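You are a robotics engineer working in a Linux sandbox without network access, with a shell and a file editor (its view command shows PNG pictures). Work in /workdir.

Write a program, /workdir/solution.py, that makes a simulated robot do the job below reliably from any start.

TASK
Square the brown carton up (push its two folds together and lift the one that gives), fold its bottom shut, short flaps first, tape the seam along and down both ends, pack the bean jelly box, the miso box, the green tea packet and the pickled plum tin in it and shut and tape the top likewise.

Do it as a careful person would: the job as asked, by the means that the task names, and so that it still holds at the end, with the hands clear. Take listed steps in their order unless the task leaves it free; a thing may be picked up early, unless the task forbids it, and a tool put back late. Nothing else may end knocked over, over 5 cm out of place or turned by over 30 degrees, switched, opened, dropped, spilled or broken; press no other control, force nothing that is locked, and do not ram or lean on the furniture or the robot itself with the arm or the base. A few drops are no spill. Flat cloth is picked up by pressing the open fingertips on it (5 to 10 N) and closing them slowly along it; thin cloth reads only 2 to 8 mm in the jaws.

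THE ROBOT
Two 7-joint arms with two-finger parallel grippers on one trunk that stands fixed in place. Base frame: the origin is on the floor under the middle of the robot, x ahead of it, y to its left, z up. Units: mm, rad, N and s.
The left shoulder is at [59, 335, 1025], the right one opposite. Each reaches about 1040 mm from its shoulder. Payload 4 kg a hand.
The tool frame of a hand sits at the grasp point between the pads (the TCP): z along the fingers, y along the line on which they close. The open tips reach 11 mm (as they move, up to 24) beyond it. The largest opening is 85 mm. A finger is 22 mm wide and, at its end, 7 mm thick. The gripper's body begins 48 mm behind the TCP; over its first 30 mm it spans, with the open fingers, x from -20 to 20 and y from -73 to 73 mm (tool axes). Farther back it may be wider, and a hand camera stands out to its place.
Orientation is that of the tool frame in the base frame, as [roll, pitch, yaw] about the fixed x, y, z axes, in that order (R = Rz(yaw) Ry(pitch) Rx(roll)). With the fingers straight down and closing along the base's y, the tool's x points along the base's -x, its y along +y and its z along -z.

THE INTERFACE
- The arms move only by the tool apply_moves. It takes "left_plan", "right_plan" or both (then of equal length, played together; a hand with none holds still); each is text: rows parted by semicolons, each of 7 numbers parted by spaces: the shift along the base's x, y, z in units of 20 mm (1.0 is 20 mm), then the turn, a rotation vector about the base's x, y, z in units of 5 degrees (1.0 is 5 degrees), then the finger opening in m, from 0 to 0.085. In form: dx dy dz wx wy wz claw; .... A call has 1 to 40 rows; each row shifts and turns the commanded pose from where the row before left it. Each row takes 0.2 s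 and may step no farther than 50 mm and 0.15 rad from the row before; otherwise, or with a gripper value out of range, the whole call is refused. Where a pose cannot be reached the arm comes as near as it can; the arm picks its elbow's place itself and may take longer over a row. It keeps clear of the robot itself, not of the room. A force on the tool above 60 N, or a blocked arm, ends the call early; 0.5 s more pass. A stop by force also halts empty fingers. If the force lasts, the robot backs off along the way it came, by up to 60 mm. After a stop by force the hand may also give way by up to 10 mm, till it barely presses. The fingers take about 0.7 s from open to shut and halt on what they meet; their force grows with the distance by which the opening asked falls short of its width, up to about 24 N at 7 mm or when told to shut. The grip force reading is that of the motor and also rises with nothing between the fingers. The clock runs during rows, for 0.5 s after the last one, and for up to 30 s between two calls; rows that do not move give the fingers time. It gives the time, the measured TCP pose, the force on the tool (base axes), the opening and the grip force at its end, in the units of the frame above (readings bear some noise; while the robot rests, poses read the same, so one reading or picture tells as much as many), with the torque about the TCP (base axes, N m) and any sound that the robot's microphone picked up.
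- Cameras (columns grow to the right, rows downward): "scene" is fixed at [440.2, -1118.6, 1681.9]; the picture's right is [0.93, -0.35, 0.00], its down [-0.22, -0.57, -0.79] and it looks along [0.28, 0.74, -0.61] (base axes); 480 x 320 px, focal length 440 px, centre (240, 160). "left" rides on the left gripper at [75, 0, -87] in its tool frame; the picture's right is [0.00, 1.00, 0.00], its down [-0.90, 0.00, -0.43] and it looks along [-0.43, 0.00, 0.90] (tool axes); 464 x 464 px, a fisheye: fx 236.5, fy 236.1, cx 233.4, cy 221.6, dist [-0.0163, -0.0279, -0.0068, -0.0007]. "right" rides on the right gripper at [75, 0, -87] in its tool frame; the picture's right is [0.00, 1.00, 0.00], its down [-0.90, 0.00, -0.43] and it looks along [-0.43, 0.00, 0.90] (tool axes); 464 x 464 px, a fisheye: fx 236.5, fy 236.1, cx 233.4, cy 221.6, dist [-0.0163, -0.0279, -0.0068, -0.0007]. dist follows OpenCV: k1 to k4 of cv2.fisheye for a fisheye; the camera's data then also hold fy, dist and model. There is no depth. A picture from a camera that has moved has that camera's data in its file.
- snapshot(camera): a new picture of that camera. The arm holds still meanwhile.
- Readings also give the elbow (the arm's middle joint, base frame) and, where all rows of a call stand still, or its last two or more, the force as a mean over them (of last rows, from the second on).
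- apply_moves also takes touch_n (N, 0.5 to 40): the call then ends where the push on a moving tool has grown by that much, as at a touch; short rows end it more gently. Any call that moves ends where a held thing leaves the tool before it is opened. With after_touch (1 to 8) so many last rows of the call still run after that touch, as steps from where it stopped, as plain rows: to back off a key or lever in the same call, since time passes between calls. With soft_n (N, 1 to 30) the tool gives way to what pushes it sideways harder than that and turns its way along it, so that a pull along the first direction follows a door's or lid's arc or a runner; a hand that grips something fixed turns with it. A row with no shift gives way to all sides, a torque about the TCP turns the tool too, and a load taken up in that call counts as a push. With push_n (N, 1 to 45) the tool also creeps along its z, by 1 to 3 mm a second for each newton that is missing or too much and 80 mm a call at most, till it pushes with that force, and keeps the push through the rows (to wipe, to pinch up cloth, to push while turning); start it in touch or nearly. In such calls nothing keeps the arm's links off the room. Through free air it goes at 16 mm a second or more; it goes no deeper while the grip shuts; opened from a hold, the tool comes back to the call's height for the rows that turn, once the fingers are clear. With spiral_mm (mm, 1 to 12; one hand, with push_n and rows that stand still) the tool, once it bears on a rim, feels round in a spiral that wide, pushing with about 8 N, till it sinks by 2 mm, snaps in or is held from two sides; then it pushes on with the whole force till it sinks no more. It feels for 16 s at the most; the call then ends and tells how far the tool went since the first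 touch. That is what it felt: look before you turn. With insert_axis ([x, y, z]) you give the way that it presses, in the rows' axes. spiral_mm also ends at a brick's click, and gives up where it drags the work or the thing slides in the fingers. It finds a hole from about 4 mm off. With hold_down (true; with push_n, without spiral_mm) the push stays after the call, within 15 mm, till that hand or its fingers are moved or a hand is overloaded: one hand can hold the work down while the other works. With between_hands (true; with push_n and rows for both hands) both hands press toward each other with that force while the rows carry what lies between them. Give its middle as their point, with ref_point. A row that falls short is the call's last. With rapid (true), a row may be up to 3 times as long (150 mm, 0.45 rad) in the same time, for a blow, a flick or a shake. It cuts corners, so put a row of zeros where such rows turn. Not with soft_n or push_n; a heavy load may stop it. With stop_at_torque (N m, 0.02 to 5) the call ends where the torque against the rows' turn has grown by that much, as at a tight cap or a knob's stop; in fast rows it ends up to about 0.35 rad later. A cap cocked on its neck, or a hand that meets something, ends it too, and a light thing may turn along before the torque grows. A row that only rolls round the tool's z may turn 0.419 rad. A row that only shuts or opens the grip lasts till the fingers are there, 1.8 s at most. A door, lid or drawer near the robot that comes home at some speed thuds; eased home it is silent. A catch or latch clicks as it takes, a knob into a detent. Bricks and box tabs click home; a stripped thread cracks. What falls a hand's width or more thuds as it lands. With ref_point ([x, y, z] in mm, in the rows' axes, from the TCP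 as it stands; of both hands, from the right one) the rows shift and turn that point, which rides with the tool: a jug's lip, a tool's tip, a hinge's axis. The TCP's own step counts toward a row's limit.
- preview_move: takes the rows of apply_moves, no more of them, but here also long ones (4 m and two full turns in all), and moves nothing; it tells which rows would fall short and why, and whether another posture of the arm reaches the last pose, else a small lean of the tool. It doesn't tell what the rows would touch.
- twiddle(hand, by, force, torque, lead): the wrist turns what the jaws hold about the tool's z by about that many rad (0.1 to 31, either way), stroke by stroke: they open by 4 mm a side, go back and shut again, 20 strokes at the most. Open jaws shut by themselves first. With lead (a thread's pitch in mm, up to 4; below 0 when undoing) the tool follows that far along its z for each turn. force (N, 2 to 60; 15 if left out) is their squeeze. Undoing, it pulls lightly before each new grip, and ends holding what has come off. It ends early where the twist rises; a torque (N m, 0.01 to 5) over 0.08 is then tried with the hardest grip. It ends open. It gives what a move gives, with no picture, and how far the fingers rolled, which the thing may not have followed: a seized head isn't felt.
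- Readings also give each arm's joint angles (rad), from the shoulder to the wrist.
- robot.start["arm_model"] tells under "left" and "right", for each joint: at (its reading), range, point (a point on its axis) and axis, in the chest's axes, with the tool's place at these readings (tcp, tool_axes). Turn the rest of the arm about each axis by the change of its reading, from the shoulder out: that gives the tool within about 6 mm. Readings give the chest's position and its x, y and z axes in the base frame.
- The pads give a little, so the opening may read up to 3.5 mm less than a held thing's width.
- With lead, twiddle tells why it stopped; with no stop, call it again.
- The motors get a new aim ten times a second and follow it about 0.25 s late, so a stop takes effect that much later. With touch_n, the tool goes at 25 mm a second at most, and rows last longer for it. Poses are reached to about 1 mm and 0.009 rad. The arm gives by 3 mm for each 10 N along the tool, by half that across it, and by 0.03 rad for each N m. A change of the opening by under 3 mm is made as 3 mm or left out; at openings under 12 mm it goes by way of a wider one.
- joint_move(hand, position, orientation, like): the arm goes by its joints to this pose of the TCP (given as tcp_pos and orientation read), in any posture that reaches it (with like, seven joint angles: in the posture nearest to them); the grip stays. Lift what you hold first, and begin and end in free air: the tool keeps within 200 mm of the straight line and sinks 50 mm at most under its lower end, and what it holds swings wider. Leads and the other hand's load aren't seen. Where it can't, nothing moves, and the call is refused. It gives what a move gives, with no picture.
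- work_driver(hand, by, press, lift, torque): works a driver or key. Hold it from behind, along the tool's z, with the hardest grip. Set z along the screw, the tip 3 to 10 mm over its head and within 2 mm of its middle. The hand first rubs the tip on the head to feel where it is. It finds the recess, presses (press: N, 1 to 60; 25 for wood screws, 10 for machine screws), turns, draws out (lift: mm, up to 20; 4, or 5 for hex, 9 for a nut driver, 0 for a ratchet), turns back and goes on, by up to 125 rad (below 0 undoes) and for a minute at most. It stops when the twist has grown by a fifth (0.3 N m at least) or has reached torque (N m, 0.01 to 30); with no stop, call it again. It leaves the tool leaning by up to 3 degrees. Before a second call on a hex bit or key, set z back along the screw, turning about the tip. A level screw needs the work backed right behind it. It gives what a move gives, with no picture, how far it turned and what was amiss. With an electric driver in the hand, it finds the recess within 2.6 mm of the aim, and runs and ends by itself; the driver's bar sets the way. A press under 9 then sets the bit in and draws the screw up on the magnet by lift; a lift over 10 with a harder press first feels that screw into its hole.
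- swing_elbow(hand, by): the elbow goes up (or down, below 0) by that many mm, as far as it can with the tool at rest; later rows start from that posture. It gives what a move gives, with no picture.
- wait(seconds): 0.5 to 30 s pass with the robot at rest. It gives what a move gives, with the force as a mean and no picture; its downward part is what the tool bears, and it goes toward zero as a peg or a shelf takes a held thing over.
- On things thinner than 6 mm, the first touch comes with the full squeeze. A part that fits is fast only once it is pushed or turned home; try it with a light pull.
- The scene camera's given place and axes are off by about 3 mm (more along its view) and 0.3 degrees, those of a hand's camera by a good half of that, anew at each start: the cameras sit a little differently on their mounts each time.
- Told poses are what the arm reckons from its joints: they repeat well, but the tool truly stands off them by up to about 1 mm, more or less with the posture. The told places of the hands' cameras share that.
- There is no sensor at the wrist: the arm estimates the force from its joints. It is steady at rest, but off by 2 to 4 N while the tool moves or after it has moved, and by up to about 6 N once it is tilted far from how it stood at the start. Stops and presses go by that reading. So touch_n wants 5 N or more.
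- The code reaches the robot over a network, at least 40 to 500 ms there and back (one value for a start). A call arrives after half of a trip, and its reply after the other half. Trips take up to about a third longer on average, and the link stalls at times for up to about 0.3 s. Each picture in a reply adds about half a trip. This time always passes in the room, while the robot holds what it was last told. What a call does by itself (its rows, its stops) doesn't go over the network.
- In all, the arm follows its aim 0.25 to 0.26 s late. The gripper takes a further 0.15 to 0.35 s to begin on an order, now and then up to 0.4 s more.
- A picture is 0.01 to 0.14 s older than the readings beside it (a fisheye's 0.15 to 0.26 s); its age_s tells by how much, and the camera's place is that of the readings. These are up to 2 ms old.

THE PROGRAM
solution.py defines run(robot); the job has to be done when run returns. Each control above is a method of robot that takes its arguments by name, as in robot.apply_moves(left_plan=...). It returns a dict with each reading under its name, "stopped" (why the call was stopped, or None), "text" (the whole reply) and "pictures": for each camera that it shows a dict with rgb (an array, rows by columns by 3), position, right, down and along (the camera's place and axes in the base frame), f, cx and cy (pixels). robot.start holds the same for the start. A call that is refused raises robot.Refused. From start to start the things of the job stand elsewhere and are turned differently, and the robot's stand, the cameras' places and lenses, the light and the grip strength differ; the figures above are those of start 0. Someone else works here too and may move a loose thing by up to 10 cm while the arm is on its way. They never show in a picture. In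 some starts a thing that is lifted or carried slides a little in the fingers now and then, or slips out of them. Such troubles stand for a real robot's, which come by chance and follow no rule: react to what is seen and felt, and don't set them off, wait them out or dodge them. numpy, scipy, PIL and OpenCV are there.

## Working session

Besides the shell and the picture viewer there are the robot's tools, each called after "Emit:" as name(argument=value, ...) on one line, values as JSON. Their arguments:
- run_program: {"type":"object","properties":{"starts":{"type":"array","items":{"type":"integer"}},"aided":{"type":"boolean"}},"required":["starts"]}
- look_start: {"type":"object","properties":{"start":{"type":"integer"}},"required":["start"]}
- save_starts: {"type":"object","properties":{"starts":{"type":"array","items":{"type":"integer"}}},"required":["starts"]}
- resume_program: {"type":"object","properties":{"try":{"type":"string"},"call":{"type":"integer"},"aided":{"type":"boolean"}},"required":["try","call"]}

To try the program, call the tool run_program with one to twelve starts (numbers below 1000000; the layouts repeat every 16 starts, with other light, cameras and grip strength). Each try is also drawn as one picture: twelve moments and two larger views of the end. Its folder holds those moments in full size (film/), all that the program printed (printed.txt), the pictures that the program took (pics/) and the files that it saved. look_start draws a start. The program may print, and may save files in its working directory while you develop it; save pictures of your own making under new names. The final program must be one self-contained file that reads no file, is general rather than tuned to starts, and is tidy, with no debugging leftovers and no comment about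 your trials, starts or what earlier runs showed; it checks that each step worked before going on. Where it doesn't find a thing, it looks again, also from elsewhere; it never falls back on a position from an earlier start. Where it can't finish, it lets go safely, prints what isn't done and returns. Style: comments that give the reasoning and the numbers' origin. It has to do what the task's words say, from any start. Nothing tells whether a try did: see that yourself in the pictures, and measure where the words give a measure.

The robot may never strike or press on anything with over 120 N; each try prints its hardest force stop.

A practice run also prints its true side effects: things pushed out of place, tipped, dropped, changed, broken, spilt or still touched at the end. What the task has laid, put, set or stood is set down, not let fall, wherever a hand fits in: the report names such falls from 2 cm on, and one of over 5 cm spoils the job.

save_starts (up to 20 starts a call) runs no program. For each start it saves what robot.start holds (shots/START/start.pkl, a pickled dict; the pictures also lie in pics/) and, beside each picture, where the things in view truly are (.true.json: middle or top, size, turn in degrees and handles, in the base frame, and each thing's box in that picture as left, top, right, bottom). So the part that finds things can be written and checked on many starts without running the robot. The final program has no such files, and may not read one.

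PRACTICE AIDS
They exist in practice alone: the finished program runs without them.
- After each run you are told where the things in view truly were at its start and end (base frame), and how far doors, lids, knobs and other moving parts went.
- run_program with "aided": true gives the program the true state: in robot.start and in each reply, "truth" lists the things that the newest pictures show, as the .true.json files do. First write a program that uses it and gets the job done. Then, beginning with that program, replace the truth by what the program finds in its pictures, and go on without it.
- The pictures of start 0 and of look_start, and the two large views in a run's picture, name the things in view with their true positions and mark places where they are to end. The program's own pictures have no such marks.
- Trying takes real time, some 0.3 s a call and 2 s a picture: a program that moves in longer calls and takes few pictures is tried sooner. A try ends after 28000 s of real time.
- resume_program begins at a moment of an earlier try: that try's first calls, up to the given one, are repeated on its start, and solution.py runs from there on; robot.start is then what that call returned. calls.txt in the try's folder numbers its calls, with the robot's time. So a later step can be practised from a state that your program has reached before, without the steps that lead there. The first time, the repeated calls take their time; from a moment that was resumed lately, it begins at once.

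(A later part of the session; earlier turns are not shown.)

```bash
cd /workdir && cat src/70_plans.py
```

```text
# ---------------------------------------------------------------------------------------
# The ways of doing each step. around(carton) gives all the blocks with the carton like that.
# ---------------------------------------------------------------------------------------

CAMERA = np.array([75.0, 0.0, -87.0])


def plan_look(plan, bot, hand, target, solids, gap, near=(380, 480), azimuth=None, lean=(20, 55)):
    """A pose from which the hand's camera sees a point, by default from the hand's own side.

    The fingers hide the lower half of the picture, so they, not the lens, point at the target.
    """
    if azimuth is None:
        home = bearing(bot.arms[hand].shoulder - target)
        azimuth = sorted((home, home - SIDE[hand] * 70))
    tool, away = aim(plan.some(*azimuth), plan.some(*lean), plan.some(-180, 180)), plan.some(*near)
    plan.add("look", solids, **{hand: Pose(target - tool[..., 2] * col(away) - tool @ CAMERA, tool, gap)})


def plan_slide(plan, hand, carton, goal, around):
    """Two open tips push the flat carton's far edge till it lies at goal.

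    They straddle the line on which the table's friction acts. That passes the carton's middle
    by the square of its mean radius (120 mm), times the turn (in rad) for each mm of the way.
    """
    gap = 80
    along, _, far = carton.axes.T
    way, yaw = goal.centre - carton.centre, wrap(bearing(goal.axes[:, 2]) - bearing(far))
    mean = turn(Z, yaw / 2) @ carton.axes
    aside = 120 ** 2 * np.radians(yaw) / norm(way) + (HIGH / 2 + FLAP) * (way @ mean[:, 0]) / (way @ mean[:, 2])
    tool = turn(along, plan.some(-30, 30)) @ frame(-Z, along * col(plan.any(-1, 1)))
    pose = touch(level(carton.centre + far * (HIGH / 2 + FLAP) + along * np.clip(aside, -125, 125)), tool, gap, -far)
    pose = pose + Z * col(TABLE + 1.5 + touch(0 * Z, tool, gap, -Z).place[:, 2] - pose.place[:, 2])
    pose = pose + far * col(np.maximum(0, 9 * dot(tool[..., 2], far)))      # leaning over it, they meet its upper layer first
    plan.cost = {hand: np.abs(dot(tool[..., 2], far)) / 3}
    plan.add("start", around(carton), **{hand: pose + far * 15 + Z * 110})
    plan.add("hover", around(carton), **{hand: pose + far * 15 + Z * 30})
    plan.add("down", around(carton), **{hand: pose + far * 15})
    for t in np.linspace(0, 1, 5):
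        state = carton.turned(turn(Z, yaw * t), carton.centre + way * t)
        end = pose.carried(turn(Z, yaw * t), carton.centre, state.centre)
        plan.add("push", around(state), **{hand: end})
    plan.result = goal
    plan.add("leave", around(goal), **{hand: end + goal.axes[:, 2] * 12})
    plan.add("leave", around(goal), **{hand: end + goal.axes[:, 2] * 12 + Z * 130})


def plan_squaring(plan, carton, slide, around):
    """The left hand backs the left fold, the right hand pushes the right fold and lifts it.

    Flat, the right fold's hinge lies 5.4 mm above the left one's, and this is the push's only
    lever: so the left tips bear as low as they can, and a right tip's edge just above that hinge.
    The creases spring back by 49 degrees, so the carton is taken past square to its limit of 135.
    Meanwhile it slides to the right by slide mm, as it then leans out over the left fold.
    """
    gap = 36
    along, _, far = carton.axes.T
    rising = lambda skew: Z * sind(skew) - along * cosd(skew)
    floor = lambda skew: carton.wall(0)[0] - along * np.interp(skew, (25, 75), (0, slide))

    def state(skew):
        return carton.but(skew=skew, centre=floor(skew) + rising(skew) * WIDE / 2)

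    tilt = {h: plan.some(-58, 58) for h in HANDS}
    spot = {h: far * col(plan.some(-32, 32)) for h in HANDS}
    left = turn(along, tilt["left"]) @ frame(-Z, along) @ turn(Z, plan.any(0, 90, 180, 270))
    finger, later = plan.any(-1, 1), plan.some(20, 45)
    right = turn(along, tilt["right"]) @ frame(-Z, -along * col(finger))
    plan.cost = {h: np.abs(tilt[h]) / 250 + norm(spot[h]) / 300 for h in HANDS}

    def stop(skew, press=0):
        tool = turn(far, -(7 + (later - 7) * np.interp(skew, (40, 60), (0, 1)))) @ left
        pose = touch(floor(skew) + along * LONG / 2 + spot["left"], tool, 0, -along)
        rise = TABLE + (0.3 if skew < 30 else 2) + touch(0 * Z, tool, 0, -Z).place[:, 2] - pose.place[:, 2]
        face = (CARD - rise * cosd(skew)) / sind(skew) if skew > 50 else 0
        return (pose + Z * col(rise) + along * col(face)).pressing(-along * press)

    def lift(skew, press=0):
        # From 45 degrees on, the outer finger slips down the wall till the inner one bears on the top.
        tool = turn(far, np.interp(skew, (40, 45, 90, 135), (15, 45, 45, 22.5))) @ right
        point = floor(skew) - along * LONG / 2 + spot["right"]
        if skew <= 40:
            point, into = point + rising(skew) * WIDE + Z * 1.2, along
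        else:
            into = along * sind(skew) + Z * cosd(skew)
            point = point + rising(skew) * (WIDE - np.interp(skew, (45, 90, 135), (10, 22.3, 18.2))) - into * CARD
        way = along if skew < 80 else -rising(skew)
        return touch(point, tool, gap, into, finger).pressing(way * press)

    flat = around(carton)
    plan.add("start", flat, left=stop(2) + along * 10 + Z * 110, right=lift(2) - along * 10 + Z * 110)
    plan.add("hover", flat, left=stop(2) + along * 10 + Z * 30, right=lift(2) - along * 10 + Z * 30)
    plan.add("down", flat, left=stop(2) + along * 10 + Z * 8, right=lift(2) - along * 10 + Z * 8)
    plan.add("low", flat, left=stop(2) + along * 10, right=lift(2) - along * 10)
    plan.add("squeeze", flat, left=stop(2, 14), right=lift(2, 14))
    for stage, steps in (("crack", ((4, 14), (6, 14), (9, 14), (12, 14), (16, 13), (20, 12), (25, 10))),
                         ("raise", ((32, 8), (40, 6), (45, 3), (52, 2), (60, 2), (68, 2), (76, 2)))):
        for skew, press in steps:
            plan.add(stage, around(state(skew)), left=stop(skew, press), right=lift(skew, press))
    for skew, press in ((84, 3), (91, 9), (97, 15)):
        plan.add("raise", around(state(skew)), left=stop(skew), right=lift(skew, press))
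    # Pressed down by its corner, the carton stays put without the left hand.
    away = stop(97).back(60) + along * 25 + Z * 30
    plan.add("let go", around(state(97)), left=away)
    plan.add("let go", around(state(97)), left=away + Z * 130)
    for skew, press in ((105, 12), (115, 8), (125, 6), (135, 6)):
        plan.add("beyond", around(state(skew)), right=lift(skew, press))
    plan.add("beyond", around(state(135)), right=lift(135).pressing(-rising(135) * 6 + rising(225) * 8))
    for skew in (135, 125, 115, 105, 95, 88):
        plan.add("back", around(state(skew)), right=lift(skew, 4))
    plan.result = state(90)
    plan.add("leave", around(plan.result), right=lift(88).back(45))
    plan.add("leave", around(plan.result), right=lift(88).back(90) + Z * 50)


def plan_quarter_turn(plan, carton, axis, sense, driver, yaw, spot, around):
    """Both hands take the carton by two opposite walls and turn it by 90 degrees about axis.

    axis points to the left hand's wall. The driver's two open tips turn the carton; the other
    hand is just a pivot with one corner of its shut tips, so it may come from wherever it can.
    The carton is also turned about the upright by yaw, and set down at spot.
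    """
    gap = 60
    half = (LONG if abs(axis @ carton.axes[:, 0]) > 0.7 else WIDE) / 2 + CARD
    spin = lambda t: turn(Z, yaw * t) @ turn(axis, 90 * sense * t)
    plan.result = carton.turned(spin(1), spot).resting()
    states = [carton.turned(spin(t), carton.centre + (plan.result.centre - carton.centre) * t).resting()
              for t in np.linspace(0, 1, 10)]
    states = [state.but(centre=state.centre + Z * 28) for state in states]

    out, slant, begin = axis * SIDE[driver], plan.some(30, 62), plan.some(-85, -5)
    radial = apply(turn(axis, sense * begin), Z)
    tool = frame(-out * col(cosd(slant)) - radial * col(sind(slant)), np.cross(out, radial) * col(plan.any(-1, 1)))
    drive = touch(carton.centre + out * half, tool, gap, -out)
    off, follow = plan.some(-65, 65), plan.some(0, 1)
    pivot_tool = aim(bearing(-out) + off + yaw * (1 - follow) / 2, plan.some(30, 80), plan.some(-180, 180))
    plan.cost = {driver: np.abs(slant - 45) / 200, OTHER[driver]: np.abs(off) / 400}

    def hands(state, t, press=0, clear=0, lift=0):
        now = turn(Z, yaw * t) @ out
        pivot = touch(state.centre - now * half, turn(Z, yaw * t * follow) @ pivot_tool, 0, now)
        return {driver: (drive.carried(spin(t), carton.centre, state.centre) + now * clear + Z * lift).pressing(-now * press),
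                OTHER[driver]: (pivot - now * clear + Z * lift).pressing(now * press)}

    plan.add("start", around(carton), **hands(carton, 0, clear=70, lift=70))
    plan.add("near", around(carton), **hands(carton, 0, clear=22))
    plan.add("take", around(carton), **hands(carton, 0, press=7))
    for state, t in zip(states, np.linspace(0, 1, 10)):
        plan.add("turn", around(state), **hands(state, t, press=7))
    plan.add("set", around(plan.result), **{h: p.pressing(p.press - Z * 3) for h, p in hands(plan.result, 1, 7).items()})
    plan.add("set", around(plan.result), **hands(plan.result, 1, clear=12))
    plan.add("leave", around(plan.result), **hands(plan.result, 1, clear=70, lift=90))


def over_edge(out, tilt, lean, roll):
    """Tool axes that tilt outward over a flap and lean along it; at whole quarters of roll, an edge of the tips lies across its edge."""
    return turn(np.cross(Z, out), tilt) @ turn(out, lean) @ frame(-Z, out) @ turn(Z, roll)


def plan_drag(plan, walls, carton, goal, around):
    """A hand pinches the upright flap of its wall and draws the standing carton to goal.

    Open at both ends, the carton settles some degrees askew and would wedge the short flaps. Two
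    hands on opposite flaps set it square on the way, as the table's friction will then keep it.
    """
    yaw = wrap(bearing(goal.axes[:, 0]) - bearing(carton.axes[:, 0]))
    choices = {h: (plan.some(-55, 55), plan.some(-0.6, 0.6) * carton.wall(i)[2], plan.any(0, 180)) for h, i in walls.items()}
    plan.cost = {h: np.abs(lean) / 250 + np.abs(shift) / 400 for h, (lean, shift, _) in choices.items()}

    def add(stage, t, back=0, rise=0, press=0):
        state = carton.turned(turn(Z, yaw * t), carton.centre + (goal.centre - carton.centre) * t)
        state, poses = state.but(skew=carton.skew + (goal.skew - carton.skew) * t), {}
        for hand, (lean, shift, roll) in choices.items():
            out = state.wall(walls[hand])[1]
            # The pads' middle is 4 mm below the flap's edge.
            tool, point = over_edge(out, 0, lean, roll), state.on_flap(walls[hand], FLAP - 4, np.cross(Z, out) * col(shift))[0]
            poses[hand] = Pose(point - out * CARD / 2 + Z * rise, tool, 26, Z * press).back(6 + back)
        plan.add(stage, around(state), **poses)

    add("start", 0, 30, 40)
    add("near", 0)
    for t in np.linspace(0, 1, 7):
        add("drag", t, press=3)
    add("set", 1)
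    add("leave", 1, 30, 50)
    plan.result = goal


def on_edge(carton, wall, angle, shift, tilt, tool):
    """The end of shut fingers, which tilt outward, leads an upper flap over by its edge.

    A fresh crease (0.27 N m short, 0.62 N m long) is far stiffer than the carton (1 N) is heavy,
    so a push on the flap's face would shove the carton away. Bearing down on the edge keeps
    the force steep enough for the table's friction (0.45) to hold.
    """
    carton = carton.folded(wall, angle)
    out, tip = carton.wall(wall)[1], carton.flap(wall)[1]
    point, into = carton.on_flap(wall, FLAP - 1, shift)
    pose = touch(point, tool, 0, -Z * col(cosd(tilt)) - out * col(sind(tilt)))
    # Once the flap lies flatter than the fingers' end, their outer corner bears on its face.
    sunk = dot(pose.place - touch(point, tool, 0, into).place, into) * (angle + tilt > 90)
    return (pose - into * col(sunk)).pressing(into * min(angle / 6, 2) - tip * np.interp(angle, (25, 50, 76), (9, 4, 0)))


def plan_crease(plan, hand, carton, wall, deepest, around):
    """A hand folds a short flap into the carton and lets it go; it springs back to 0.58 of that angle.

    The fingers never leave their place on the edge: sliding, they would drag the carton along.
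    """
    out, begin = carton.wall(wall)[1], max(carton.flaps[1, wall] - 4, 0)
    tilt, lean, roll = plan.some(-2, 28), plan.some(-50, 50), plan.any(0, 90, 180, 270)
    shift, later = plan.some(-45, 45), (plan.some(-30, 20), plan.some(-30, 30))
    plan.cost = {hand: np.abs(tilt - 12) / 200 + np.abs(lean) / 400 + np.abs(shift) / 300 + (roll % 180 == 0) / 10 + norm(vec(*later)) / 300}

    def push(angle):
        late = np.interp(angle, (50, 95), (0, 1))
        tool = over_edge(out, tilt + later[0] * late, lean + later[1] * late, roll)
        return on_edge(carton, wall, angle, np.cross(Z, out) * col(shift), tilt + later[0] * late, tool)

    plan.add("start", around(carton), **{hand: push(begin).pressing(0 * Z).back(15) + Z * 18})
    plan.add("near", around(carton), **{hand: push(begin).pressing(0 * Z) + Z * 10})
    for angle in (*np.arange(begin, deepest - 3, 12.5), deepest):
        plan.add("fold", around(carton.folded(wall, angle)), **{hand: push(angle)})
    plan.result = carton.folded(wall, 0.58 * deepest)
    free = push(80).pressing(0 * Z)
    for pose in (push(min(deepest, 98)).pressing(0 * Z), free, free + Z * 45):
        plan.add("leave", around(carton.folded(wall, deepest)), **{hand: pose})
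    plan.add("leave", around(plan.result), **{hand: free.back(20) + Z * 70})


def plan_span(plan, hand, carton, wall, around):
    """Open fingers press both short flaps down, beside the seam; left half open, these would jam the long flaps.

    The fingers span 100 mm, the flaps' tips as they stand nearly as much. So the tilted hand first
    takes one flap down to 80 degrees, where its tip is nearest to the other's, and then catches that.
    """
    other, out, own = (wall + 2) % 4, carton.wall(wall)[1], carton.axes[:, 1] * SIDE[hand]
    aside, lean, roll = plan.some(14, 48), plan.some(-12, 25), plan.any(0, 180)
    plan.cost = {hand: np.abs(lean - 6) / 300 + np.abs(aside - 36) / 200}

    def add(stage, state, rises=(0, 0), shift=0, press=0):
        near, far = (state.on_flap(i, FLAP, own * col(aside))[0] + Z * rise for i, rise in zip((wall, other), rises))
        tilt = np.degrees(np.arctan2((far - near)[0, 2], (near - far)[0] @ out))
        tool = over_edge(out, tilt, lean * (np.cross(out, Z) @ own), roll)
        pose = touch((near + far) / 2 + out * shift, tool, 85, -Z * cosd(tilt) - out * sind(tilt))
        plan.add(stage, around(state), **{hand: pose.pressing(-Z * press)})

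    plan.result, tipped = carton.folded([wall, other], 94), carton.folded(wall, max(80, carton.flaps[1, wall]))
    add("start", carton, (70, 85), 7)
    add("near", carton, (6, 28), 7)
    add("catch", tipped, (0, 10))
    add("catch", tipped.folded(other, tipped.flaps[1, wall]), press=2)
    add("span", plan.result, press=4)
    # The hand must leave room for the first long flap and for the fingers that will fold it.
    for angle in (30, 55, 90):
        state, slant = plan.result.folded(1 - SIDE[hand], angle), Z * cosd(30) - own * sind(30)
        point = state.on_flap(1 - SIDE[hand], FLAP - 30 * (angle > 60), 0)[0]
        plan.add("room", np.vstack([around(state), solid(point + slant * 35, frame(slant, out), (10, 25, 35))]))


HOLD = 15.0     # aimed this far below the top, a hand presses with about 20 N; the four flaps push back with 14


def plan_long_flap(plan, hand, carton, around, spanning=None, later=None):
    """A hand folds the long flap on its side and presses it down.

    For the first long flap the other hand is still spanning the short ones, and then withdraws.
    The left hand will then spread its fingers aslant over the seam to hold both flaps, near the
    end where the tape arrives last: so it turns their line level and 35 degrees or more off the seam.
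    later is the other arm's balls by then, if it has no part in this plan.
    """
    wall, other = 1 + SIDE[hand], OTHER[hand]
    along, across, _ = carton.axes.T
    out = across * SIDE[hand]
    tilt, lean, roll = plan.some(8, 30), plan.some(-58, 58), plan.any(0, 90, 180, 270)
    tool, more = over_edge(out, tilt, lean, roll), plan.some(0, 35)
    shift = along * col(plan.some(-42, -10) if hand == "left" else plan.some(22 if spanning else -25, 70))
    radius = plan.some(38, 56)
    plan.cost = {hand: (roll % 180 == 0) / 20 + more / 500 + (56 - radius) / 200}

    def push(angle):
        if angle <= 50:
            return on_edge(carton, wall, angle, shift, tilt, tool)
        # From here on the fingers slide down the face, away from the seam; the other hand keeps the carton in place.
        late = (angle - 50) / 40
        point, into = carton.folded(wall, angle).on_flap(wall, FLAP + (radius - FLAP) * late, shift)
        return touch(point, turn(np.cross(Z, out), more * late) @ tool, 0, into).pressing(into * 3)

    holder = {other: spanning + Z * 3} if spanning else {}
    plan.busy = tuple(holder)
    plan.add("start", around(carton), **{hand: push(0).pressing(0 * Z) + Z * 35 + out * 20}, **holder)
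    plan.add("near", around(carton), **{hand: push(0).pressing(0 * Z) + Z * 8})
    for angle in (0, 12, 25, 38, 50, 63, 76, 90):
        plan.result = carton.folded(wall, angle)
        plan.add("bend" if angle < 40 else "fold", around(plan.result), **{hand: push(angle)})
    plan.add("press", around(plan.result), **{hand: push(90).pressing(-Z * HOLD)})
    if spanning:
        plan.add("withdraw", around(plan.result), **{other: spanning.back(110)})
        plan.add("withdraw", around(plan.result), **{other: spanning.back(110) + heading(bearing(-out) + plan.some(-90, 90)) * 70})
    shut = around(carton.folded([0, 2], 90))
    if hand == "right":
        plan.other[len(plan.stages)] = later
        plan.add("wait", shut, right=push(90))
        plan.add("leave", shut, right=push(90) + Z * 20)
        plan.add("leave", shut, right=push(90).back(110) + Z * 70)
        return
    finger, point = plan.any(-1, 1), plan.result.on_flap(wall, radius, shift)[0]
    least = np.degrees(np.arcsin((WIDE / 2 - radius + 18) / (62 + TIP_THICK)))
    level_tool = aim(bearing(out) + least + (66 - least) * plan.some(0, 1), plan.some(28, 70), 90 - 90 * finger)
    plan.cost["left"] = plan.cost["left"] + norm(rotvec(level_tool @ flip(push(90).tool))) / 10
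    turning = between((point, push(90).tool), (point, level_tool), 1, 1)[1]
    for t in np.linspace(0, 1, 7):
        plan.add("turn", around(plan.result), left=touch(point, turning(t)[1], 0, -Z).pressing(-Z * 9))
    # The finger that is farther from the seam stays where it is, the other one goes over.
    plan.other[len(plan.stages)] = later
    for gap in (0, 15, 30, 45, 62):
        plan.add("spread", shut, left=touch(point, level_tool, gap, -Z, -finger))
    plan.add("hold", shut, left=touch(point, level_tool, 62, -Z, -finger).pressing(-Z * HOLD))


def gun_grip(slant=60, spot=-48):
    """The tool's place and axes in the gun's frame, the fingers slant degrees off the handle.

    The pads resist only 0.28 N m about their closing line, so to carry the gun they hold the handle near the roll.
    """
    return vec(spot, HANDLE_Y, 0), frame(vec(cosd(slant), 0, -sind(slant)), -Y)


def at_gun(gun, grip, gap):
    return Pose(gun.centre + apply(gun.axes, grip[0]), gun.axes @ grip[1], gap)


def plan_gun(plan, gun, grip, solids, gap=50):
    """Down to the gun as it lies and up with it; or, backward, putting it down."""
    pose, rearward = at_gun(gun, grip, gap), plan.some(0, 60)
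    plan.cost = {"right": rearward / 300}
    high = pose + Z * col(plan.some(120, 160)) - gun.axes[:, 0] * col(rearward)
    plan.add("start", solids, right=high)
    plan.add("hover", solids, right=pose.back(30) + Z * 35)
    plan.add("on", solids, right=pose)
    plan.add("up", solids, right=pose + Z * 25)
    plan.add("up", solids, right=high)


def plan_gun_slide(plan, gun, goal, solids):
    """The right hand, held flat for reach, takes the gun by its handle's end and slides it to goal."""
    grip = gun_grip(plan.some(28, 60), plan.some(-135, -100))
    before, after = (np.vstack([solids, thing.solids()]) for thing in (gun, goal))
    plan.add("start", before, right=at_gun(gun, grip, 50).back(50) + Z * 75)
    plan.add("hover", before, right=at_gun(gun, grip, 50).back(30) + Z * 35)
    plan.add("on", before, right=at_gun(gun, grip, 50))
    plan.add("slide", solids, right=at_gun(goal, grip, 50))
    plan.add("leave", after, right=at_gun(goal, grip, 50).back(30) + Z * 15)
    plan.add("leave", after, right=at_gun(goal, grip, 50).back(50) + Z * 75)
    plan.result = goal


TAB = 48.0      # how far the tape runs down each end


def plan_tape(plan, carton, grip, holding, solids):
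    """The roller goes up the far end, along the seam and down the near end, where the blade cuts.

    The handle leans toward the way of travel. On the near end the blade meets the card when that
    lean is 42 degrees: so the gun comes down at well over that, and is then tipped to cut.
    The left hand, holding, keeps both flaps down till 80 mm of tape do so; then it makes way
    and presses beside the seam, which keeps the carton from sliding.
    """
    plan.busy, plan.through = ("left",), ("right",)
    far, end = carton.axes[:, 0], LONG / 2 + CARD
    top = carton.centre + Z * (HIGH / 2 + CARD)
    first, middle, last = plan.some(-25, 8), plan.some(0, 40), plan.some(54, 59)
    plan.cost = {"right": np.abs(first + 8) / 200}

    point, into = carton.on_flap(2, plan.some(14, 24), far * col(plan.some(-45, 45)))
    brace = touch(point, turn(far, plan.some(-25, 0)) @ turn(Z, plan.some(-50, 8)) @ holding.tool, 0, into)

    def add(stage, point, normal, lean, press=0.0, off=0.0, **left):
        nose = -Z * col(cosd(lean)) + far * col(sind(lean))
        side = far * col(cosd(lean)) + Z * col(sind(lean))
        axes = np.stack([nose, side, np.cross(nose, side)], -1)
        out = Z * cosd(normal) + far * sind(normal)
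        place = top + point + out * (ROLLER_RADIUS + off) + axes @ (grip[0] - ROLLER)
        plan.add(stage, solids[:1] if "cut" in stage else solids, right=Pose(place, axes @ grip[1], 0, -out * press), **left)

    add("start", far * end - Z * TAB, 90, first, off=26, left=holding.pressing(-Z * HOLD))
    add("stick", far * end - Z * TAB, 90, first, 12)
    add("on", far * end - Z * 8, 90, first, 12)
    # Round an edge the push eases off: else the roller hangs on it, and the gun is prised out of line.
    for normal, press, t in ((75, 8, 0), (45, 2, 0.08), (15, 5, 0.16)):
        add("on", far * end, normal, first + (middle - first) * t, press)
    for way, t in ((8, 0.25), (25, 0.45), (45, 0.65), (65, 0.85), (85, 1)):
        add("on", far * (end - way), 0, first + (middle - first) * t, 8)
    plan.add("make way", solids, left=holding + Z * 16)
    plan.add("make way", solids, left=brace + Z * 16)
    plan.add("brace", solids, left=brace.pressing(-Z * HOLD))
    for t in np.linspace(0, 1, 7):
        add("along", far * (end - 85 - 110 * t), 0, middle + (last - middle) * t, 8)
    add("along", -far * end, 0, last, 7)
    for normal, press in ((-25, 3), (-60, 0), (-85, 3)):
        add("off", -far * end, normal, last, press)
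    add("off", -far * end - Z * 14, -90, last, 10)
    add("off", -far * end - Z * TAB, -90, last, 10)
    add("cut", -far * end - Z * TAB, -90, 40, 10)
    add("cut again", -far * end - Z * TAB, -90, 34, 13)
    add("leave", -far * end - Z * TAB, -90, 40, off=12)
    add("leave", -far * end + Z * 20, -90, 32, off=55)
    plan.add("let go", solids, left=brace + Z * 25)
    plan.add("let go", solids, left=brace.back(70) + Z * 70)


def plan_pack(plan, hand, thing, carton, foot, solids_at_tray, solids):
    """A hand takes a thing by its long sides and stands it in the carton with the middle of its foot at foot."""
    size, lengthwise = thing.outline()
    round_ = thing.name == TIN and abs(thing.axes[2, 2]) > 0.7
    along, across, _ = carton.axes.T
    gap = size[1] + 18
    lean = plan.some(0, 32) * plan.any(0, 1, 1)
    # In the thing's frame: the hand leans along its length, the camera on the upper side.
    tool = aim(180, lean)
    tips = vec(plan.some(-10, 10) * (thing.name != TIN), 0, size[2] / 2 - min(22, size[2] - 11))
    local = Pose(tips - tool[..., 2] * tip_reach(size[1]), tool, gap)
    yaw = lengthwise + (plan.some(-180, 180) if round_ else plan.any(0, 180))
    take = local.carried(turn(Z, yaw), 0 * Z, thing.centre)
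    final = bearing(along) + plan.any(0, 180) + plan.some(-6, 6)
    centre = foot + Z * size[2] / 2
    put = local.carried(turn(Z, final), 0 * Z, centre)
    plan.cost = {hand: lean / 200 + np.abs(tips[:, 0]) / 100 + np.abs(wrap(final - bearing(along), 180)) / 60}

    over = carton.centre[2] + HIGH / 2 + FLAP + size[2] / 2 + 22
    start, end = level(thing.centre, over), level(centre, over)
    swing = wrap(final - yaw) + 360 * plan.any(0, 0, 0, -1, 1)
    swing = np.where(np.abs(swing) > 250, wrap(swing), swing)
    tilt = turn(np.cross(Z, heading(plan.some(0, 360))), plan.some(0, 16))  # aloft it may tilt, for reach
    plan.add("start", solids_at_tray, **{hand: take + Z * 110})
    plan.add("hover", solids_at_tray, **{hand: take + Z * 48})
    plan.add("near", solids_at_tray, **{hand: take})
    plan.add("lift", solids_at_tray, **{hand: take + Z * 45})
    for t in np.linspace(0, 1, 5):
        aloft = local.carried(tilt @ turn(Z, yaw + swing * t), 0 * Z, start + (end - start) * t)
        plan.add("carry", solids, **{hand: aloft.opened(size[1])})
    plan.add("in", solids, **{hand: put.opened(size[1]) + Z * (over - centre[2] - 55)})
    plan.add("in", solids, **{hand: put.opened(size[1]) + Z * 20})
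    plan.add("down", solids, **{hand: put.opened(size[1] + 9)})
    plan.add("leave", solids, **{hand: put.opened(size[1] + 9) + Z * (over - centre[2] - 55)})
    plan.add("leave", solids, **{hand: aloft.opened(size[1] + 9)})
    plan.result = thing.turned(turn(Z, bearing(along) - lengthwise), centre)
```

```bash
cd /workdir && cat dev/overlay.py dev/mock.py dev/load.py dev/build.py dev/data.py dev/sub.py dev/logs.sh
```

```text
# ================= DEV OVERLAY =================
import pickle, time, json, base64, traceback
np.set_printoptions(precision=1, suppress=True, linewidth=220)
_log=open('log.txt','w') if not globals().get('MOCK') else None
def log(*a):
    s=' '.join(str(x) for x in a)
    if _log: _log.write(s+'\n'); _log.flush()
    else: LOG.append(s)
A=lambda *a:np.array(a,float)
_call=Bot.call
def call(self,control,**kw):
    q0=np.round(self.joints(kw['hand']),2).tolist() if 'hand' in kw else 0
    try: _call(self,control,**kw)
    except Exception as e: self.n+=1; log('   REFUSED',control,str(e)[:60],kw.get('hand'),q0,np.round(kw.get('like',0),2).tolist()); raise
    self.n=getattr(self,'n',0)+1
    for t_ in self.last.get('truth',[]) if control=='snapshot' else []: self.T[t_['name']]=t_
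    known=('clock','left_','right_','chest','left joints','right joints','stops so far')
    ex=' | '.join(l.split('; the commanded')[0] for l in self.last['text'].split('\n') if l and not l.startswith(known))
    if control=='joint_move':
        e=np.abs(self.joints(kw['hand'])-kw['like']).max()
        if e>.35 or self.last['stopped']: log('   jm',kw['hand'],'off by %.2f'%e,q0,np.round(kw['like'],2).tolist(),np.round(self.joints(kw['hand']),2).tolist(),ex[:150])
    elif control=='apply_moves': self.ex=getattr(self,'ex','')+ex
Bot.call=call
_go=Bot.go
def go(self,ways,*a,**kw):
    self.ex=''
    try: return _go(self,ways,*a,**kw)
    finally:
        if VERBOSE and (getattr(self,'tag','') not in('','near','leave') or self.ex or max(norm(self.place(h)-ways[h][-1].place) for h in ways)>3): log('  %3d %5.0f %-9s'%(self.n,self.last['clock'],getattr(self,'tag','')[:9]),' '.join('%s e%s F%s g%.0f%s'%(h[0].upper(),np.round(self.place(h)-ways[h][-1].place).astype(int),np.round(self.force(h)).astype(int),self.gap(h),self.qd.get(h,'')) for h in ways),self.ex[:130])
        self.tag=''; self.qd={}
Bot.go=go; Bot.qd={}
_play=Bot.play
def play(self,plan,*st,**kw):
    st=[s_ for s_ in st if s_ in plan.stages]
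    if len(st)>1 and set(st[:-1])&set(FILM):
        for s_ in st: r=play(self,plan,s_,**kw)
        return r
    self.tag='+'.join(st); r=_play(self,plan,*st,**kw)
    k=max(i for i,s in enumerate(plan.stages) if s in st)
    for h in [kw['only']] if kw.get('only') else plan.ways:
        d=np.abs(self.joints(h)-plan.joints[h][k]).max()
        if d>.25: log('      joints of',h,'off plan by %.2f'%d,np.round(self.joints(h),2).tolist(),np.round(plan.joints[h][k],2).tolist())
    if set(st)&set(FILM): self.job.film(st)
    return r
Bot.play=play
def explain(p,bot):
    out=[]; name=lambda k:next(s for s in p.stages[k:] if s)+str(k)
    if not p.best:
        for h,way in p.ways.items():
            arm=bot.arms[h]; sc=np.minimum(1,np.min([arm.stretch(q.place+q.press,q.tool) for q in way],0)); t=[h,'reach',int((sc>.05).sum())]
            for k in range(len(way)):
                al=np.flatnonzero(sc>.05)
                if not len(al): break
                c,r,w=p.placed(arm,h,k,al); v=(distance(c,p.solids[k])-r)/w; sc[al]=np.minimum(sc[al],v.min(1)); n=int((sc>.05).sum())
                if n<.6*len(al):
                    i=v.min(1).argmax(); j=v[i].argmin(); t+=[name(k),n,'b%s s%d'%(arm.hand(way[k].gap)[j,:3].astype(int),np.argmin([distance(c[i,j][None],x[None])[0] for x in p.solids[k]]))]
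            out.append(' '.join(map(str,t)))
        return ' ; '.join(out)
    B={}
    for h,way in p.ways.items():
        arm=bot.arms[h]; i=p.best[h]; B[h]=[]
        for k,q in enumerate(way):
            c,sz=arm.body(p.joints[h][k][None],q.gap); c=c[0]; B[h].append((c,sz)); v=(distance(c,p.solids[k])-sz[:,0])/sz[:,1]; j=v.argmin()
            bn=lambda j:'link%d'%j if j<len(LINKS) else str(arm.hand(q.gap)[j-len(LINKS),:3].astype(int))
            out+=[(v[j],'%s %s %s s%d'%(h[0],name(k),bn(j),np.argmin([distance(c[j][None],x[None])[0] for x in p.solids[k]]))),(arm.stretch((q.place+q.press)[i],q.tool[i]),h[0]+' reach '+name(k)),(arm.ease(p.joints[h][k][None],h in p.through)[0],h[0]+' ease '+name(k)+str(np.round(p.joints[h][k],1)))]
            still=([bot.balls(OTHER[h])]+[b for f,b in p.other.items() if f<=k])[-1]
            if len(p.ways)==1 and still is not None:
                v=(distance_to_balls(c,still)-8-sz[:,0])/sz[:,1]; out.append((v.min(),'%s still %s %s'%(h[0],name(k),bn(v.argmin()))))
    if len(B)==2:
        for k,((c,s_),(d,t)) in enumerate(zip(B['left'],B['right'])):
            v=(cdist(c,d)-s_[:,:1]-t[:,0]-8)/np.maximum(s_[:,1:],t[:,1]); i,j=np.unravel_index(v.argmin(),v.shape); out.append((v.min(),'apart %s %s-%s'%(name(k),'link%d'%i if i<8 else bot.arms['left'].hand(p.ways['left'][k].gap)[i-8,:3].astype(int),'link%d'%j if j<8 else bot.arms['right'].hand(p.ways['right'][k].gap)[j-8,:3].astype(int))))
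    seen=set(); r=[]
    for v,t in sorted(out):
        key=t[:5] if t.split()[1] in('reach','ease','still') or t.startswith('apart') else t[0]
        if key not in seen and len(r)<3 and v<1: seen.add(key); r.append('%.2f %s'%(v,t))
    return ' ; '.join(r)
_choose=Plan.choose
def choose(self,bot):
    _choose(self,bot); t='%.2f'%self.score if self.best else 'reach'
    if self.parent or self.count>1000: bot.tried[-1]+='>'+t; bot.plans[-1]=max(self,bot.plans[-1],key=lambda p:p.merit)
    else: bot.tried.append(t); bot.plans.append(self)
    return self
Plan.choose=choose
_best=best_plan
def best_plan(bot,what,plans,*a):
    bot.tried=[]; bot.plans=[]; t=time.time()
    try: p=_best(bot,what,plans,*a)
    except Trouble:
        log(' PLAN FAIL',what,bot.tried)
        for q in bot.plans[:6]: log('      why:',explain(q,bot))
        raise
    d=lambda h:(lambda z:'%s az%d ln%d'%(h[0],bearing(-z),np.degrees(np.arccos(-z[2]))))(p.ways[h][len(p.stages)//2].tool[p.best[h]][:,2])
    if what!='stand back' or p.score<.7: log(' plan',what,'=%.2f'%p.score,' '.join(bot.tried),'%.0fs'%(time.time()-t),[d(h) for h in p.ways])
    if p.score<.7: log('      why:',explain(p,bot))
    bot.plan=p; return p
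def snap(self,cam):
    b=self.bot; b.call('snapshot',camera=cam); b.cur={t['name']:t for t in b.last.get('truth',[])}
    self.shots.append(dict(n=b.n,cam=cam,step=self.stepname,pic={k:v for k,v in b.last['pictures'][cam].items() if k!='rgb'},jpg=cv2.imencode('.png',b.last['pictures'][cam]['rgb'])[1],truth=b.cur,
        q={h:b.joints(h) for h in HANDS},gap={h:b.gap(h) for h in HANDS},carton=self.carton and dict(self.carton.__dict__),grip=getattr(self,'grip',None)))
    pickle.dump(self.shots[-1],open('shot%03d.pkl'%b.n,'wb')); return b.cur
def flaps_text(T):
    return ' '.join('%s=%g'%(''.join(w[:2] for w in n.split()[2:]),t['now']) for n,t in T.items() if 'now' in t and (n.endswith('left wall') or 'flap' in n and abs(t['now'])>.9))
def film(self,st):
    T=snap(self,'scene'); c=truth_carton(T); o=''
    if c is not None:
        c=renamed(c,self.carton); d=(c.centre-self.carton.centre)@self.carton.axes; o='off %s %s'%(np.round(d).astype(int),np.round(np.degrees(rotvec(self.carton.axes.T@c.axes))).astype(int))
    log('      ##',flaps_text(T),o)
    if c is not None and self.stepname[:4] in('shut','tape') and norm(d)>28: raise Trouble('DEV: carton went astray')
Job.film=film
def truth_carton(T,old=None):
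    from scipy.optimize import least_squares
    P={n[13:]:t for n,t in T.items() if n.startswith('brown carton ') and 'pivot' in t}; names=('front','left','back','right')
    if len(P)<3 or not any('wall' in n for n in P) or not any('flap' in n for n in P): return None
    w=next(n for n in P if 'wall' in n); skew=P[w]['now']; skew=180-skew if w=='back wall' else skew
    flaps=np.array([[P.get('%s %s flap'%(n,m),{}).get('now',np.nan) for n in names] for m in('bottom','top')],float)
    def res(x):
        c=Carton(x[:3],Rotation.from_rotvec(x[3:]).as_matrix(),skew); r=[]
        for n,t in P.items():
            i=names.index(n.split()[0]); mid,out,_,_=c.wall(i)
            if 'wall' in n: r+=[mid+out*CARD/2-t['centre'],(-c.axes[:,2]-t['axis'])*100]
            else:
                e=int('top' in n); r+=[c.flap(i,e)[0]+out*CARD/2-t['pivot'],(np.cross(out,c.axes[:,2])*(2*e-1)-t['axis'])*100]
        return np.concatenate(r)
    up=-unit(A(*P[w]['axis'])); o=np.cross(up,[.3,.5,.81])
    f=min((least_squares(res,np.r_[P[w]['centre'],rotvec(frame(up,turn(up,a)@o))],max_nfev=15) for a in(0,120,240)),key=lambda f:f.cost)
    if np.abs(f.fun).max()>4: log('   truth fit residual',np.abs(f.fun).max())
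    return Carton(f.x[:3],Rotation.from_rotvec(f.x[3:]).as_matrix(),skew,flaps)
def renamed(c,old):
    """the same carton in the naming nearest to old"""
    best=None
    for sa,su in itertools.product((1,-1),repeat=2):
        al,up=c.axes[:,0]*sa,c.axes[:,2]*su; ax=np.column_stack([al,np.cross(up,al),up]); f=c.flaps[::su]
        f=f[:,[0 if sa*su>0 else 2,1 if sa>0 else 3,2 if sa*su>0 else 0,3 if sa>0 else 1]]
        o=Carton(c.centre,ax,c.skew if su>0 else 180-c.skew,f); s=np.trace(ax.T@old.axes)
        if best is None or s>best[0]: best=s,o
    o=best[1]; o.flaps=np.where(np.isnan(o.flaps),old.flaps,o.flaps); return o
def change(a,b): return norm(a.centre-b.centre),np.degrees(norm(rotvec(a.axes@b.axes.T)))
def true_thing(name,t):
    c=A(*t['centre'])
    return Thing(GUN if 'gun' in name else TRAY if 'tray' in name else name,c,turn(Z,t['yaw'])@turn(Y,t['tilt']))
def t_carton(self):
    T={}
    for cam in('left','right','scene'):
        T.update(snap(self,cam)); c=truth_carton(T,self.carton)
        if c is not None and cam!='left': break
    if c is None: log('   carton not seen'); return False
    if self.carton is None: self.carton=c; c.flaps=np.nan_to_num(c.flaps); return True
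    c=renamed(c,self.carton); d=change(c,self.carton)
    if d[0]>2.5 or d[1]>1 or abs(c.skew-self.carton.skew)>1 or self.stepname[:4]=='shut': log('   carton off by',c.centre-self.carton.centre,'%.1f deg'%d[1],flaps_text(T))
    self.carton=c; return d[0]>3 or d[1]>1.5
def t_gun(self):
    t=snap(self,'right').get('red tape gun')
    if not t: return False
    g=true_thing('gun',t); d=change(g,self.gun); self.gun=g; return d[0]>3 or d[1]>2
def t_goods(self,name):
    T={**snap(self,'left'),**snap(self,'right')}
    if name not in T: return False
    g=true_thing(name,T[name]); d=change(g,self.goods[name]); self.goods[name]=g; return d[0]>3 or d[1]>3
def t_grip(self):
    b=self.bot; t=snap(self,'right')['red tape gun']; g=self.grip
    # the gun can only pivot about the closing line and slide: solve from its centre and tilt
    c=(A(*t['centre'])-b.place('right'))@b.tool('right'); c0=-g[0]@g[1]
    log('   grip: gun centre in tool',c,'expected',c0,'yaw/tilt',t['yaw'],t['tilt'],'gap',b.gap('right'))
    a=np.degrees(np.arctan2(c[0],c[2])-np.arctan2(c0[0],c0[2]))
    if abs(a)>3: self.hold_gun((g[0],g[1]@turn(Y,-a))); log('   pivoted by %.1f'%a); return True
    return False
def t_survey(self):
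    b=self.bot; st=b.robot.start; r=self.room=find_room([View(p,None) for p in st['pictures'].values()]); log('room',r.corner,r.yaw)
    solids=np.vstack([r.table+np.r_[0,0,70,np.zeros(12)],r.rest])
    for h,left in(('left',-330),('right',-950)):
        tg=r.corner+r.deep*170+r.leftward*left; home=bearing(b.arms[h].shoulder-tg)
        b.begin(best_plan(b,'look',((plan_look,b,h,tg,solids,85,(300,420),(home-50,home+50),(0,n)) for n in(20,45,65))),solids); snap(self,h)
    snap(self,'scene'); T=b.T
    self.gun=true_thing('gun',T['red tape gun']); self.tray=true_thing('tray',T['green tray']); self.goods={n:true_thing(n,T[n]) for n in GOODS}
    self.carton=truth_carton(T,None); self.carton.flaps=np.nan_to_num(self.carton.flaps)
    json.dump(dict(T=T,room=[r.corner.tolist(),r.yaw]),open('layout.json','w'))
if TRUTH: Job.see_carton,Job.see_gun,Job.see_goods,Job.see_grip,Job.survey=t_carton,t_gun,t_goods,t_grip,t_survey
def state(job):
    def plain(o):
        if isinstance(o,(Carton,Thing,Room,Pose)): return ('@',type(o).__name__,plain(o.__dict__))
        if isinstance(o,dict): return {k:plain(v) for k,v in o.items()}
        return o
    return plain({**{k:v for k,v in job.__dict__.items() if k not in('bot','shots')},'_told':job.bot.told,'_carry':job.bot.carrying,'_n':job.bot.n})
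def restore(job,s):
    def back(o):
        if isinstance(o,tuple) and len(o)==3 and isinstance(o[0],str) and o[0]=='@':
            x=object.__new__(globals()[o[1]]); x.__dict__.update(back(o[2])); return x
        if isinstance(o,dict): return {k:back(v) for k,v in o.items()}
        return o
    s=back(s); b=job.bot; b.told,b.carrying,b.n=s.pop('_told'),s.pop('_carry'),s.pop('_n'); job.__dict__.update(s); job.hold_gun(s.get('grip'))
def run(robot):
    first=0
    if RESUME:
        first,s,start=pickle.loads(base64.b64decode(RESUME)); robot.start.update(start)
    job=Job(robot); b=job.bot; b.n=0; b.job=job; job.shots=[]; b.T={t['name']:t for t in robot.start.get('truth',[])}
    if RESUME: restore(job,s)
    keep={k:robot.start[k] for k in('arm_model','chest position','chest axes')}
    for k,(name,step) in list(enumerate(job.steps()))[first:LAST+1]:
        if not globals().get('MOCK'): pickle.dump((k,state(job),keep),open('state%02d.pkl'%k,'wb'))
        log('== %d %s  call %d  t=%.0f'%(k,name,b.n,b.last['clock'])); job.stepname=name
        try: step()
        except Exception as e:
            log('FAILED',k,name,repr(e)[:200],'' if isinstance(e,Trouble) else traceback.format_exc()[-700:]); return job
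        if k==1: log('   spot',job.spot,job.seam)
    if not globals().get('MOCK'): pickle.dump((k+1,state(job),keep),open('state%02d.pkl'%(k+1),'wb'))
    log('== END call %d t=%.0f'%(b.n,b.last['clock']),b.heard); return job

_route=find_route
def find_route(arm,start,goal,*a):
    r=_route(arm,start,goal,*a)
    if r is None: log('   no route',np.round(start,2).tolist(),np.round(goal,2).tolist())
    return r
import sys,json,pickle,glob,re,time,os; sys.path.insert(0,'/workdir/dev'); os.environ['OMP_NUM_THREADS']=os.environ['OPENBLAS_NUM_THREADS']='1'
import numpy as np, build
from scipy.spatial.transform import Rotation as Rot
def make(i,last=99,noise=0,seed=0):
    G={}; exec(compile(build.dev(last,verbose=False,mock=True),'sol','exec'),G); st=pickle.load(open(f'/workdir/shots/{i}/start.pkl','rb')); rng=np.random.default_rng(seed)
    class R:
        class Refused(Exception): pass
        def __init__(s):
            s.start=st; s.arm={h:G['Arm'](st,h) for h in G['HANDS']}; s.q={h:np.array(st[h+'_joint angles']) for h in s.arm}; s.g={h:85 for h in s.arm}; s.t=0
            s.cmd={h:(np.array(st[h+'_tcp_pos']),Rot.from_euler('xyz',st[h+'_orientation']).as_matrix()) for h in s.arm}
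        def out(s):
            o=dict(text='',stopped=None,clock=s.t)
            for h in s.arm: o.update({h+'_tcp_pos':s.cmd[h][0],h+'_orientation':Rot.from_matrix(s.cmd[h][1]).as_euler('xyz'),h+'_finger_gap':s.g[h],h+'_force':[0,0,0],h+'_joint angles':s.q[h],h+'_finger_force':0})
            return o
        def apply_moves(s,**k):
            for h in s.arm:
                if h+'_plan' in k:
                    rows=np.array([[float(x) for x in r.split()] for r in k[h+'_plan'].split(';')])
                    for r in rows:
                        s.cmd[h]=(s.cmd[h][0]+r[:3]*20,Rot.from_rotvec(np.radians(r[3:6]*5)).as_matrix()@s.cmd[h][1]); s.g[h]=r[6]*1000
                        s.q[h]=s.arm[h].track(s.q[h][None],*s.cmd[h],2)[0][0]
            s.t+=len(rows)*.2+.8; return s.out()
        def wait(s,seconds): s.t+=seconds; return s.out()
        def joint_move(s,hand,position,orientation,like):
            s.q[hand]=np.array(like); s.cmd[hand]=(np.array(position),Rot.from_euler('xyz',orientation).as_matrix()); s.t+=3.3; return s.out()
    J=G['Job']; L=json.load(open(f'/workdir/dev/layouts/{i}.json')); T=L['T']
    def survey(s):
        s.room=G['Room'](np.array(L['room'][0]),L['room'][1]); tt=G['true_thing']
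        s.gun=tt('gun',T['red tape gun']); s.tray=tt('tray',T['green tray']); s.goods={n:tt(n,T[n]) for n in G['GOODS']}
        s.carton=G['truth_carton'](T,None); s.carton.flaps=np.nan_to_num(s.carton.flaps)
    J.survey=survey
    if os.environ.get('STAND'):
        def stand(s): s.carton=G['Carton'](s.spot,G['turn'](G['Z'],s.seam),90).resting()
        J.bring_within_reach=stand; J.square=lambda s:None; qt=J.quarter_turn; J.quarter_turn=lambda s,i,e=None:qt(s,i,e) if i else None
    for n in dir(J):
        if n.startswith('see_'): setattr(J,n,lambda s,*a,**k:False)
        if n.startswith('check_'): setattr(J,n,lambda s,*a,**k:True)
    return G,R()
def one(a):
    i,last=a; G,r=make(i,last); t=time.time(); G['run'](r); open(f'/workdir/tmp/mock{i}.txt','w').write('\n'.join(G['LOG'])+'\n'); L=G['LOG']
    sc=[];k=None
    for l in L:
        if l.startswith('=='): k=l.split()[1]
        if l.startswith(' plan'):
            v=float(re.search(r'=(\d\.\d\d)',l).group(1))
            if v<.65: sc.append('%s:%s=%.2f'%(k,l.split()[1],v))
    f=max([n for n,l in enumerate(L) if 'PLAN FAIL' in l],default=None); sc+=['SLID']*sum('plan slide' in l for l in L)
    return '%2d %s %s | %s (%.0fs)'%(i,next((l.strip() for l in L if 'spot' in l),''),' '.join(sc),L[-1][:700],time.time()-t)+(''.join('\n     '+l[:250] for l in L[f:-1]) if f and 'no way' in L[-1] or "get at" in L[-1] else '')
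if __name__=='__main__':
    from multiprocessing import Pool
    ids=[int(x) for x in sys.argv[1].split(',')] if sys.argv[1]!='all' else range(16); last=int(sys.argv[2]) if len(sys.argv)>2 else 99
    for s in Pool(2).imap(one,[(i,last) for i in ids]): print(s,flush=True)
import sys,glob,pickle,os; sys.path.insert(0,'/workdir/dev'); os.environ['OMP_NUM_THREADS']=os.environ['OPENBLAS_NUM_THREADS']='1'
import numpy as np, build, mock, cv2
from scipy.spatial.transform import Rotation as Rot
def rundir(r):
    rr=r.split('_'); return glob.glob('/workdir/runs/%03d_*%s'%(int(rr[0]),'start'+rr[1] if rr[1:] else ''))[0]
def job_at(run,k,shot=None):
    """G, job at state k of a run, on a mock robot whose joints are those of a shot"""
    d=rundir(run); i=int(d.split('start')[-1])%16; G,r=mock.make(i); _,s,keep=pickle.load(open(d+'/state%02d.pkl'%k,'rb')); r.start.update(keep)
    job=G['Job'](r); b=job.bot; b.job=job; job.shots=[]; b.T={}; G['restore'](job,s); job.stepname='x'
    for h in G['HANDS']:
        r.arm[h]=b.arms[h]; t=b.told[h]; r.cmd[h]=(t.place,t.tool); r.g[h]=t.gap
        if shot: r.q[h]=pickle.load(open(d+'/shot%03d.pkl'%shot,'rb'))['q'][h]
    b.last={**b.last,**r.out()}; return G,job
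import sys,glob,base64,argparse,pickle,py_compile
def source(): return ''.join(open(f).read() for f in sorted(glob.glob('/workdir/src/*.py')))
def dev(last=99,truth=True,resume='',film=(),verbose=True,mock=False,extra=''):
    return source()+'\nLAST=%d; TRUTH=%r; RESUME=%r; FILM=%r; VERBOSE=%r; MOCK=%r; LOG=[]\n'%(last,truth,resume,tuple(film),verbose,mock)+open('/workdir/dev/overlay.py').read()+extra
if __name__=='__main__':
    a=argparse.ArgumentParser(); a.add_argument('--final',action='store_true'); a.add_argument('--last',type=int,default=99); a.add_argument('--see',action='store_true'); a.add_argument('--resume',nargs=2); a.add_argument('--film',default=''); a.add_argument('--extra'); a=a.parse_args()
    r=''
    if a.resume:
        rr=a.resume[0].split('_'); d=glob.glob('/workdir/runs/%03d_*%s'%(int(rr[0]),'start'+rr[1] if rr[1:] else ''))[0]; raw=open(d+'/state%02d.pkl'%int(a.resume[1]),'rb').read(); r=base64.b64encode(raw).decode(); print(d.split('/')[-1],'call',pickle.loads(raw)[1]['_n'])
    open('/workdir/solution.py','w').write(source() if a.final else dev(a.last,not a.see,r,a.film.split(','),extra=open(a.extra).read() if a.extra else ''))
    py_compile.compile('/workdir/solution.py',doraise=True)
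"""looks of earlier runs: groups of shots taken at one moment, with the truth"""
import sys,glob,pickle,os; sys.path.insert(0,'/workdir/dev'); os.environ['OMP_NUM_THREADS']=os.environ['OPENBLAS_NUM_THREADS']='1'
import numpy as np, build, cv2
G={}; exec(compile(build.dev(99,verbose=False,mock=True),'sol','exec'),G); globals().update({k:v for k,v in G.items() if not k.startswith('__')})
def rundir(r):
    rr=r.split('_'); return glob.glob('/workdir/runs/%03d_*%s'%(int(rr[0]),'start'+rr[1] if rr[1:] else ''))[0]
def arms_of(d):
    keep=pickle.load(open(sorted(glob.glob(d+'/state*.pkl'))[0],'rb'))[2]; return {h:Arm(keep,h) for h in HANDS}
def room_of(d):
    import json; r=json.load(open(d+'/layout.json'))['room']; return Room(np.array(r[0]),r[1])
def load(f):
    s=pickle.load(open(f,'rb')); s['pic']['rgb']=cv2.imdecode(s['jpg'],1); return s
def groups(d):
    out=[]
    for f in sorted(glob.glob(d+'/shot*.pkl')):
        s=load(f)
        if out and out[-1][-1]['n']==s['n']-1 and s['cam'] not in [o['cam'] for o in out[-1]]: out[-1].append(s)
        else: out.append([s])
    return out
def truth(g):
    T={}
    for s in g: T.update(s['truth'])
    return T
def as_carton(dct):
    c=object.__new__(Carton); c.__dict__.update(dct); return c
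def sub(f,a,b,n=1):
    f=f if '/' in f else __import__('glob').glob('/workdir/src/%s*'%f)[0]
    s=open(f).read(); assert s.count(a)>=1,(f,a[:80]); open(f,'w').write(s.replace(a,b) if n==0 else s.replace(a,b,n))
def span(f,a,z,b):
    """replace from the start of a up to (not including) z"""
    f=f if '/' in f else __import__('glob').glob('/workdir/src/%s*'%f)[0]
    s=open(f).read(); i=s.index(a); j=s.index(z,i+1) if z else len(s); open(f,'w').write(s[:i]+b+s[j:])
#!/bin/bash
# logs of the last run (all starts), from step $1 on
n=$(ls /workdir/runs | tail -1 | cut -c1-3); n=${3:-$n}
for d in /workdir/runs/${n}_*; do echo "#### $d"; awk -v k=${1:-0} '/^== [0-9]/{on=($2>=k)} /^FAILED/{on=1} on' $d/log.txt | cut -c1-${2:-200}; done
```

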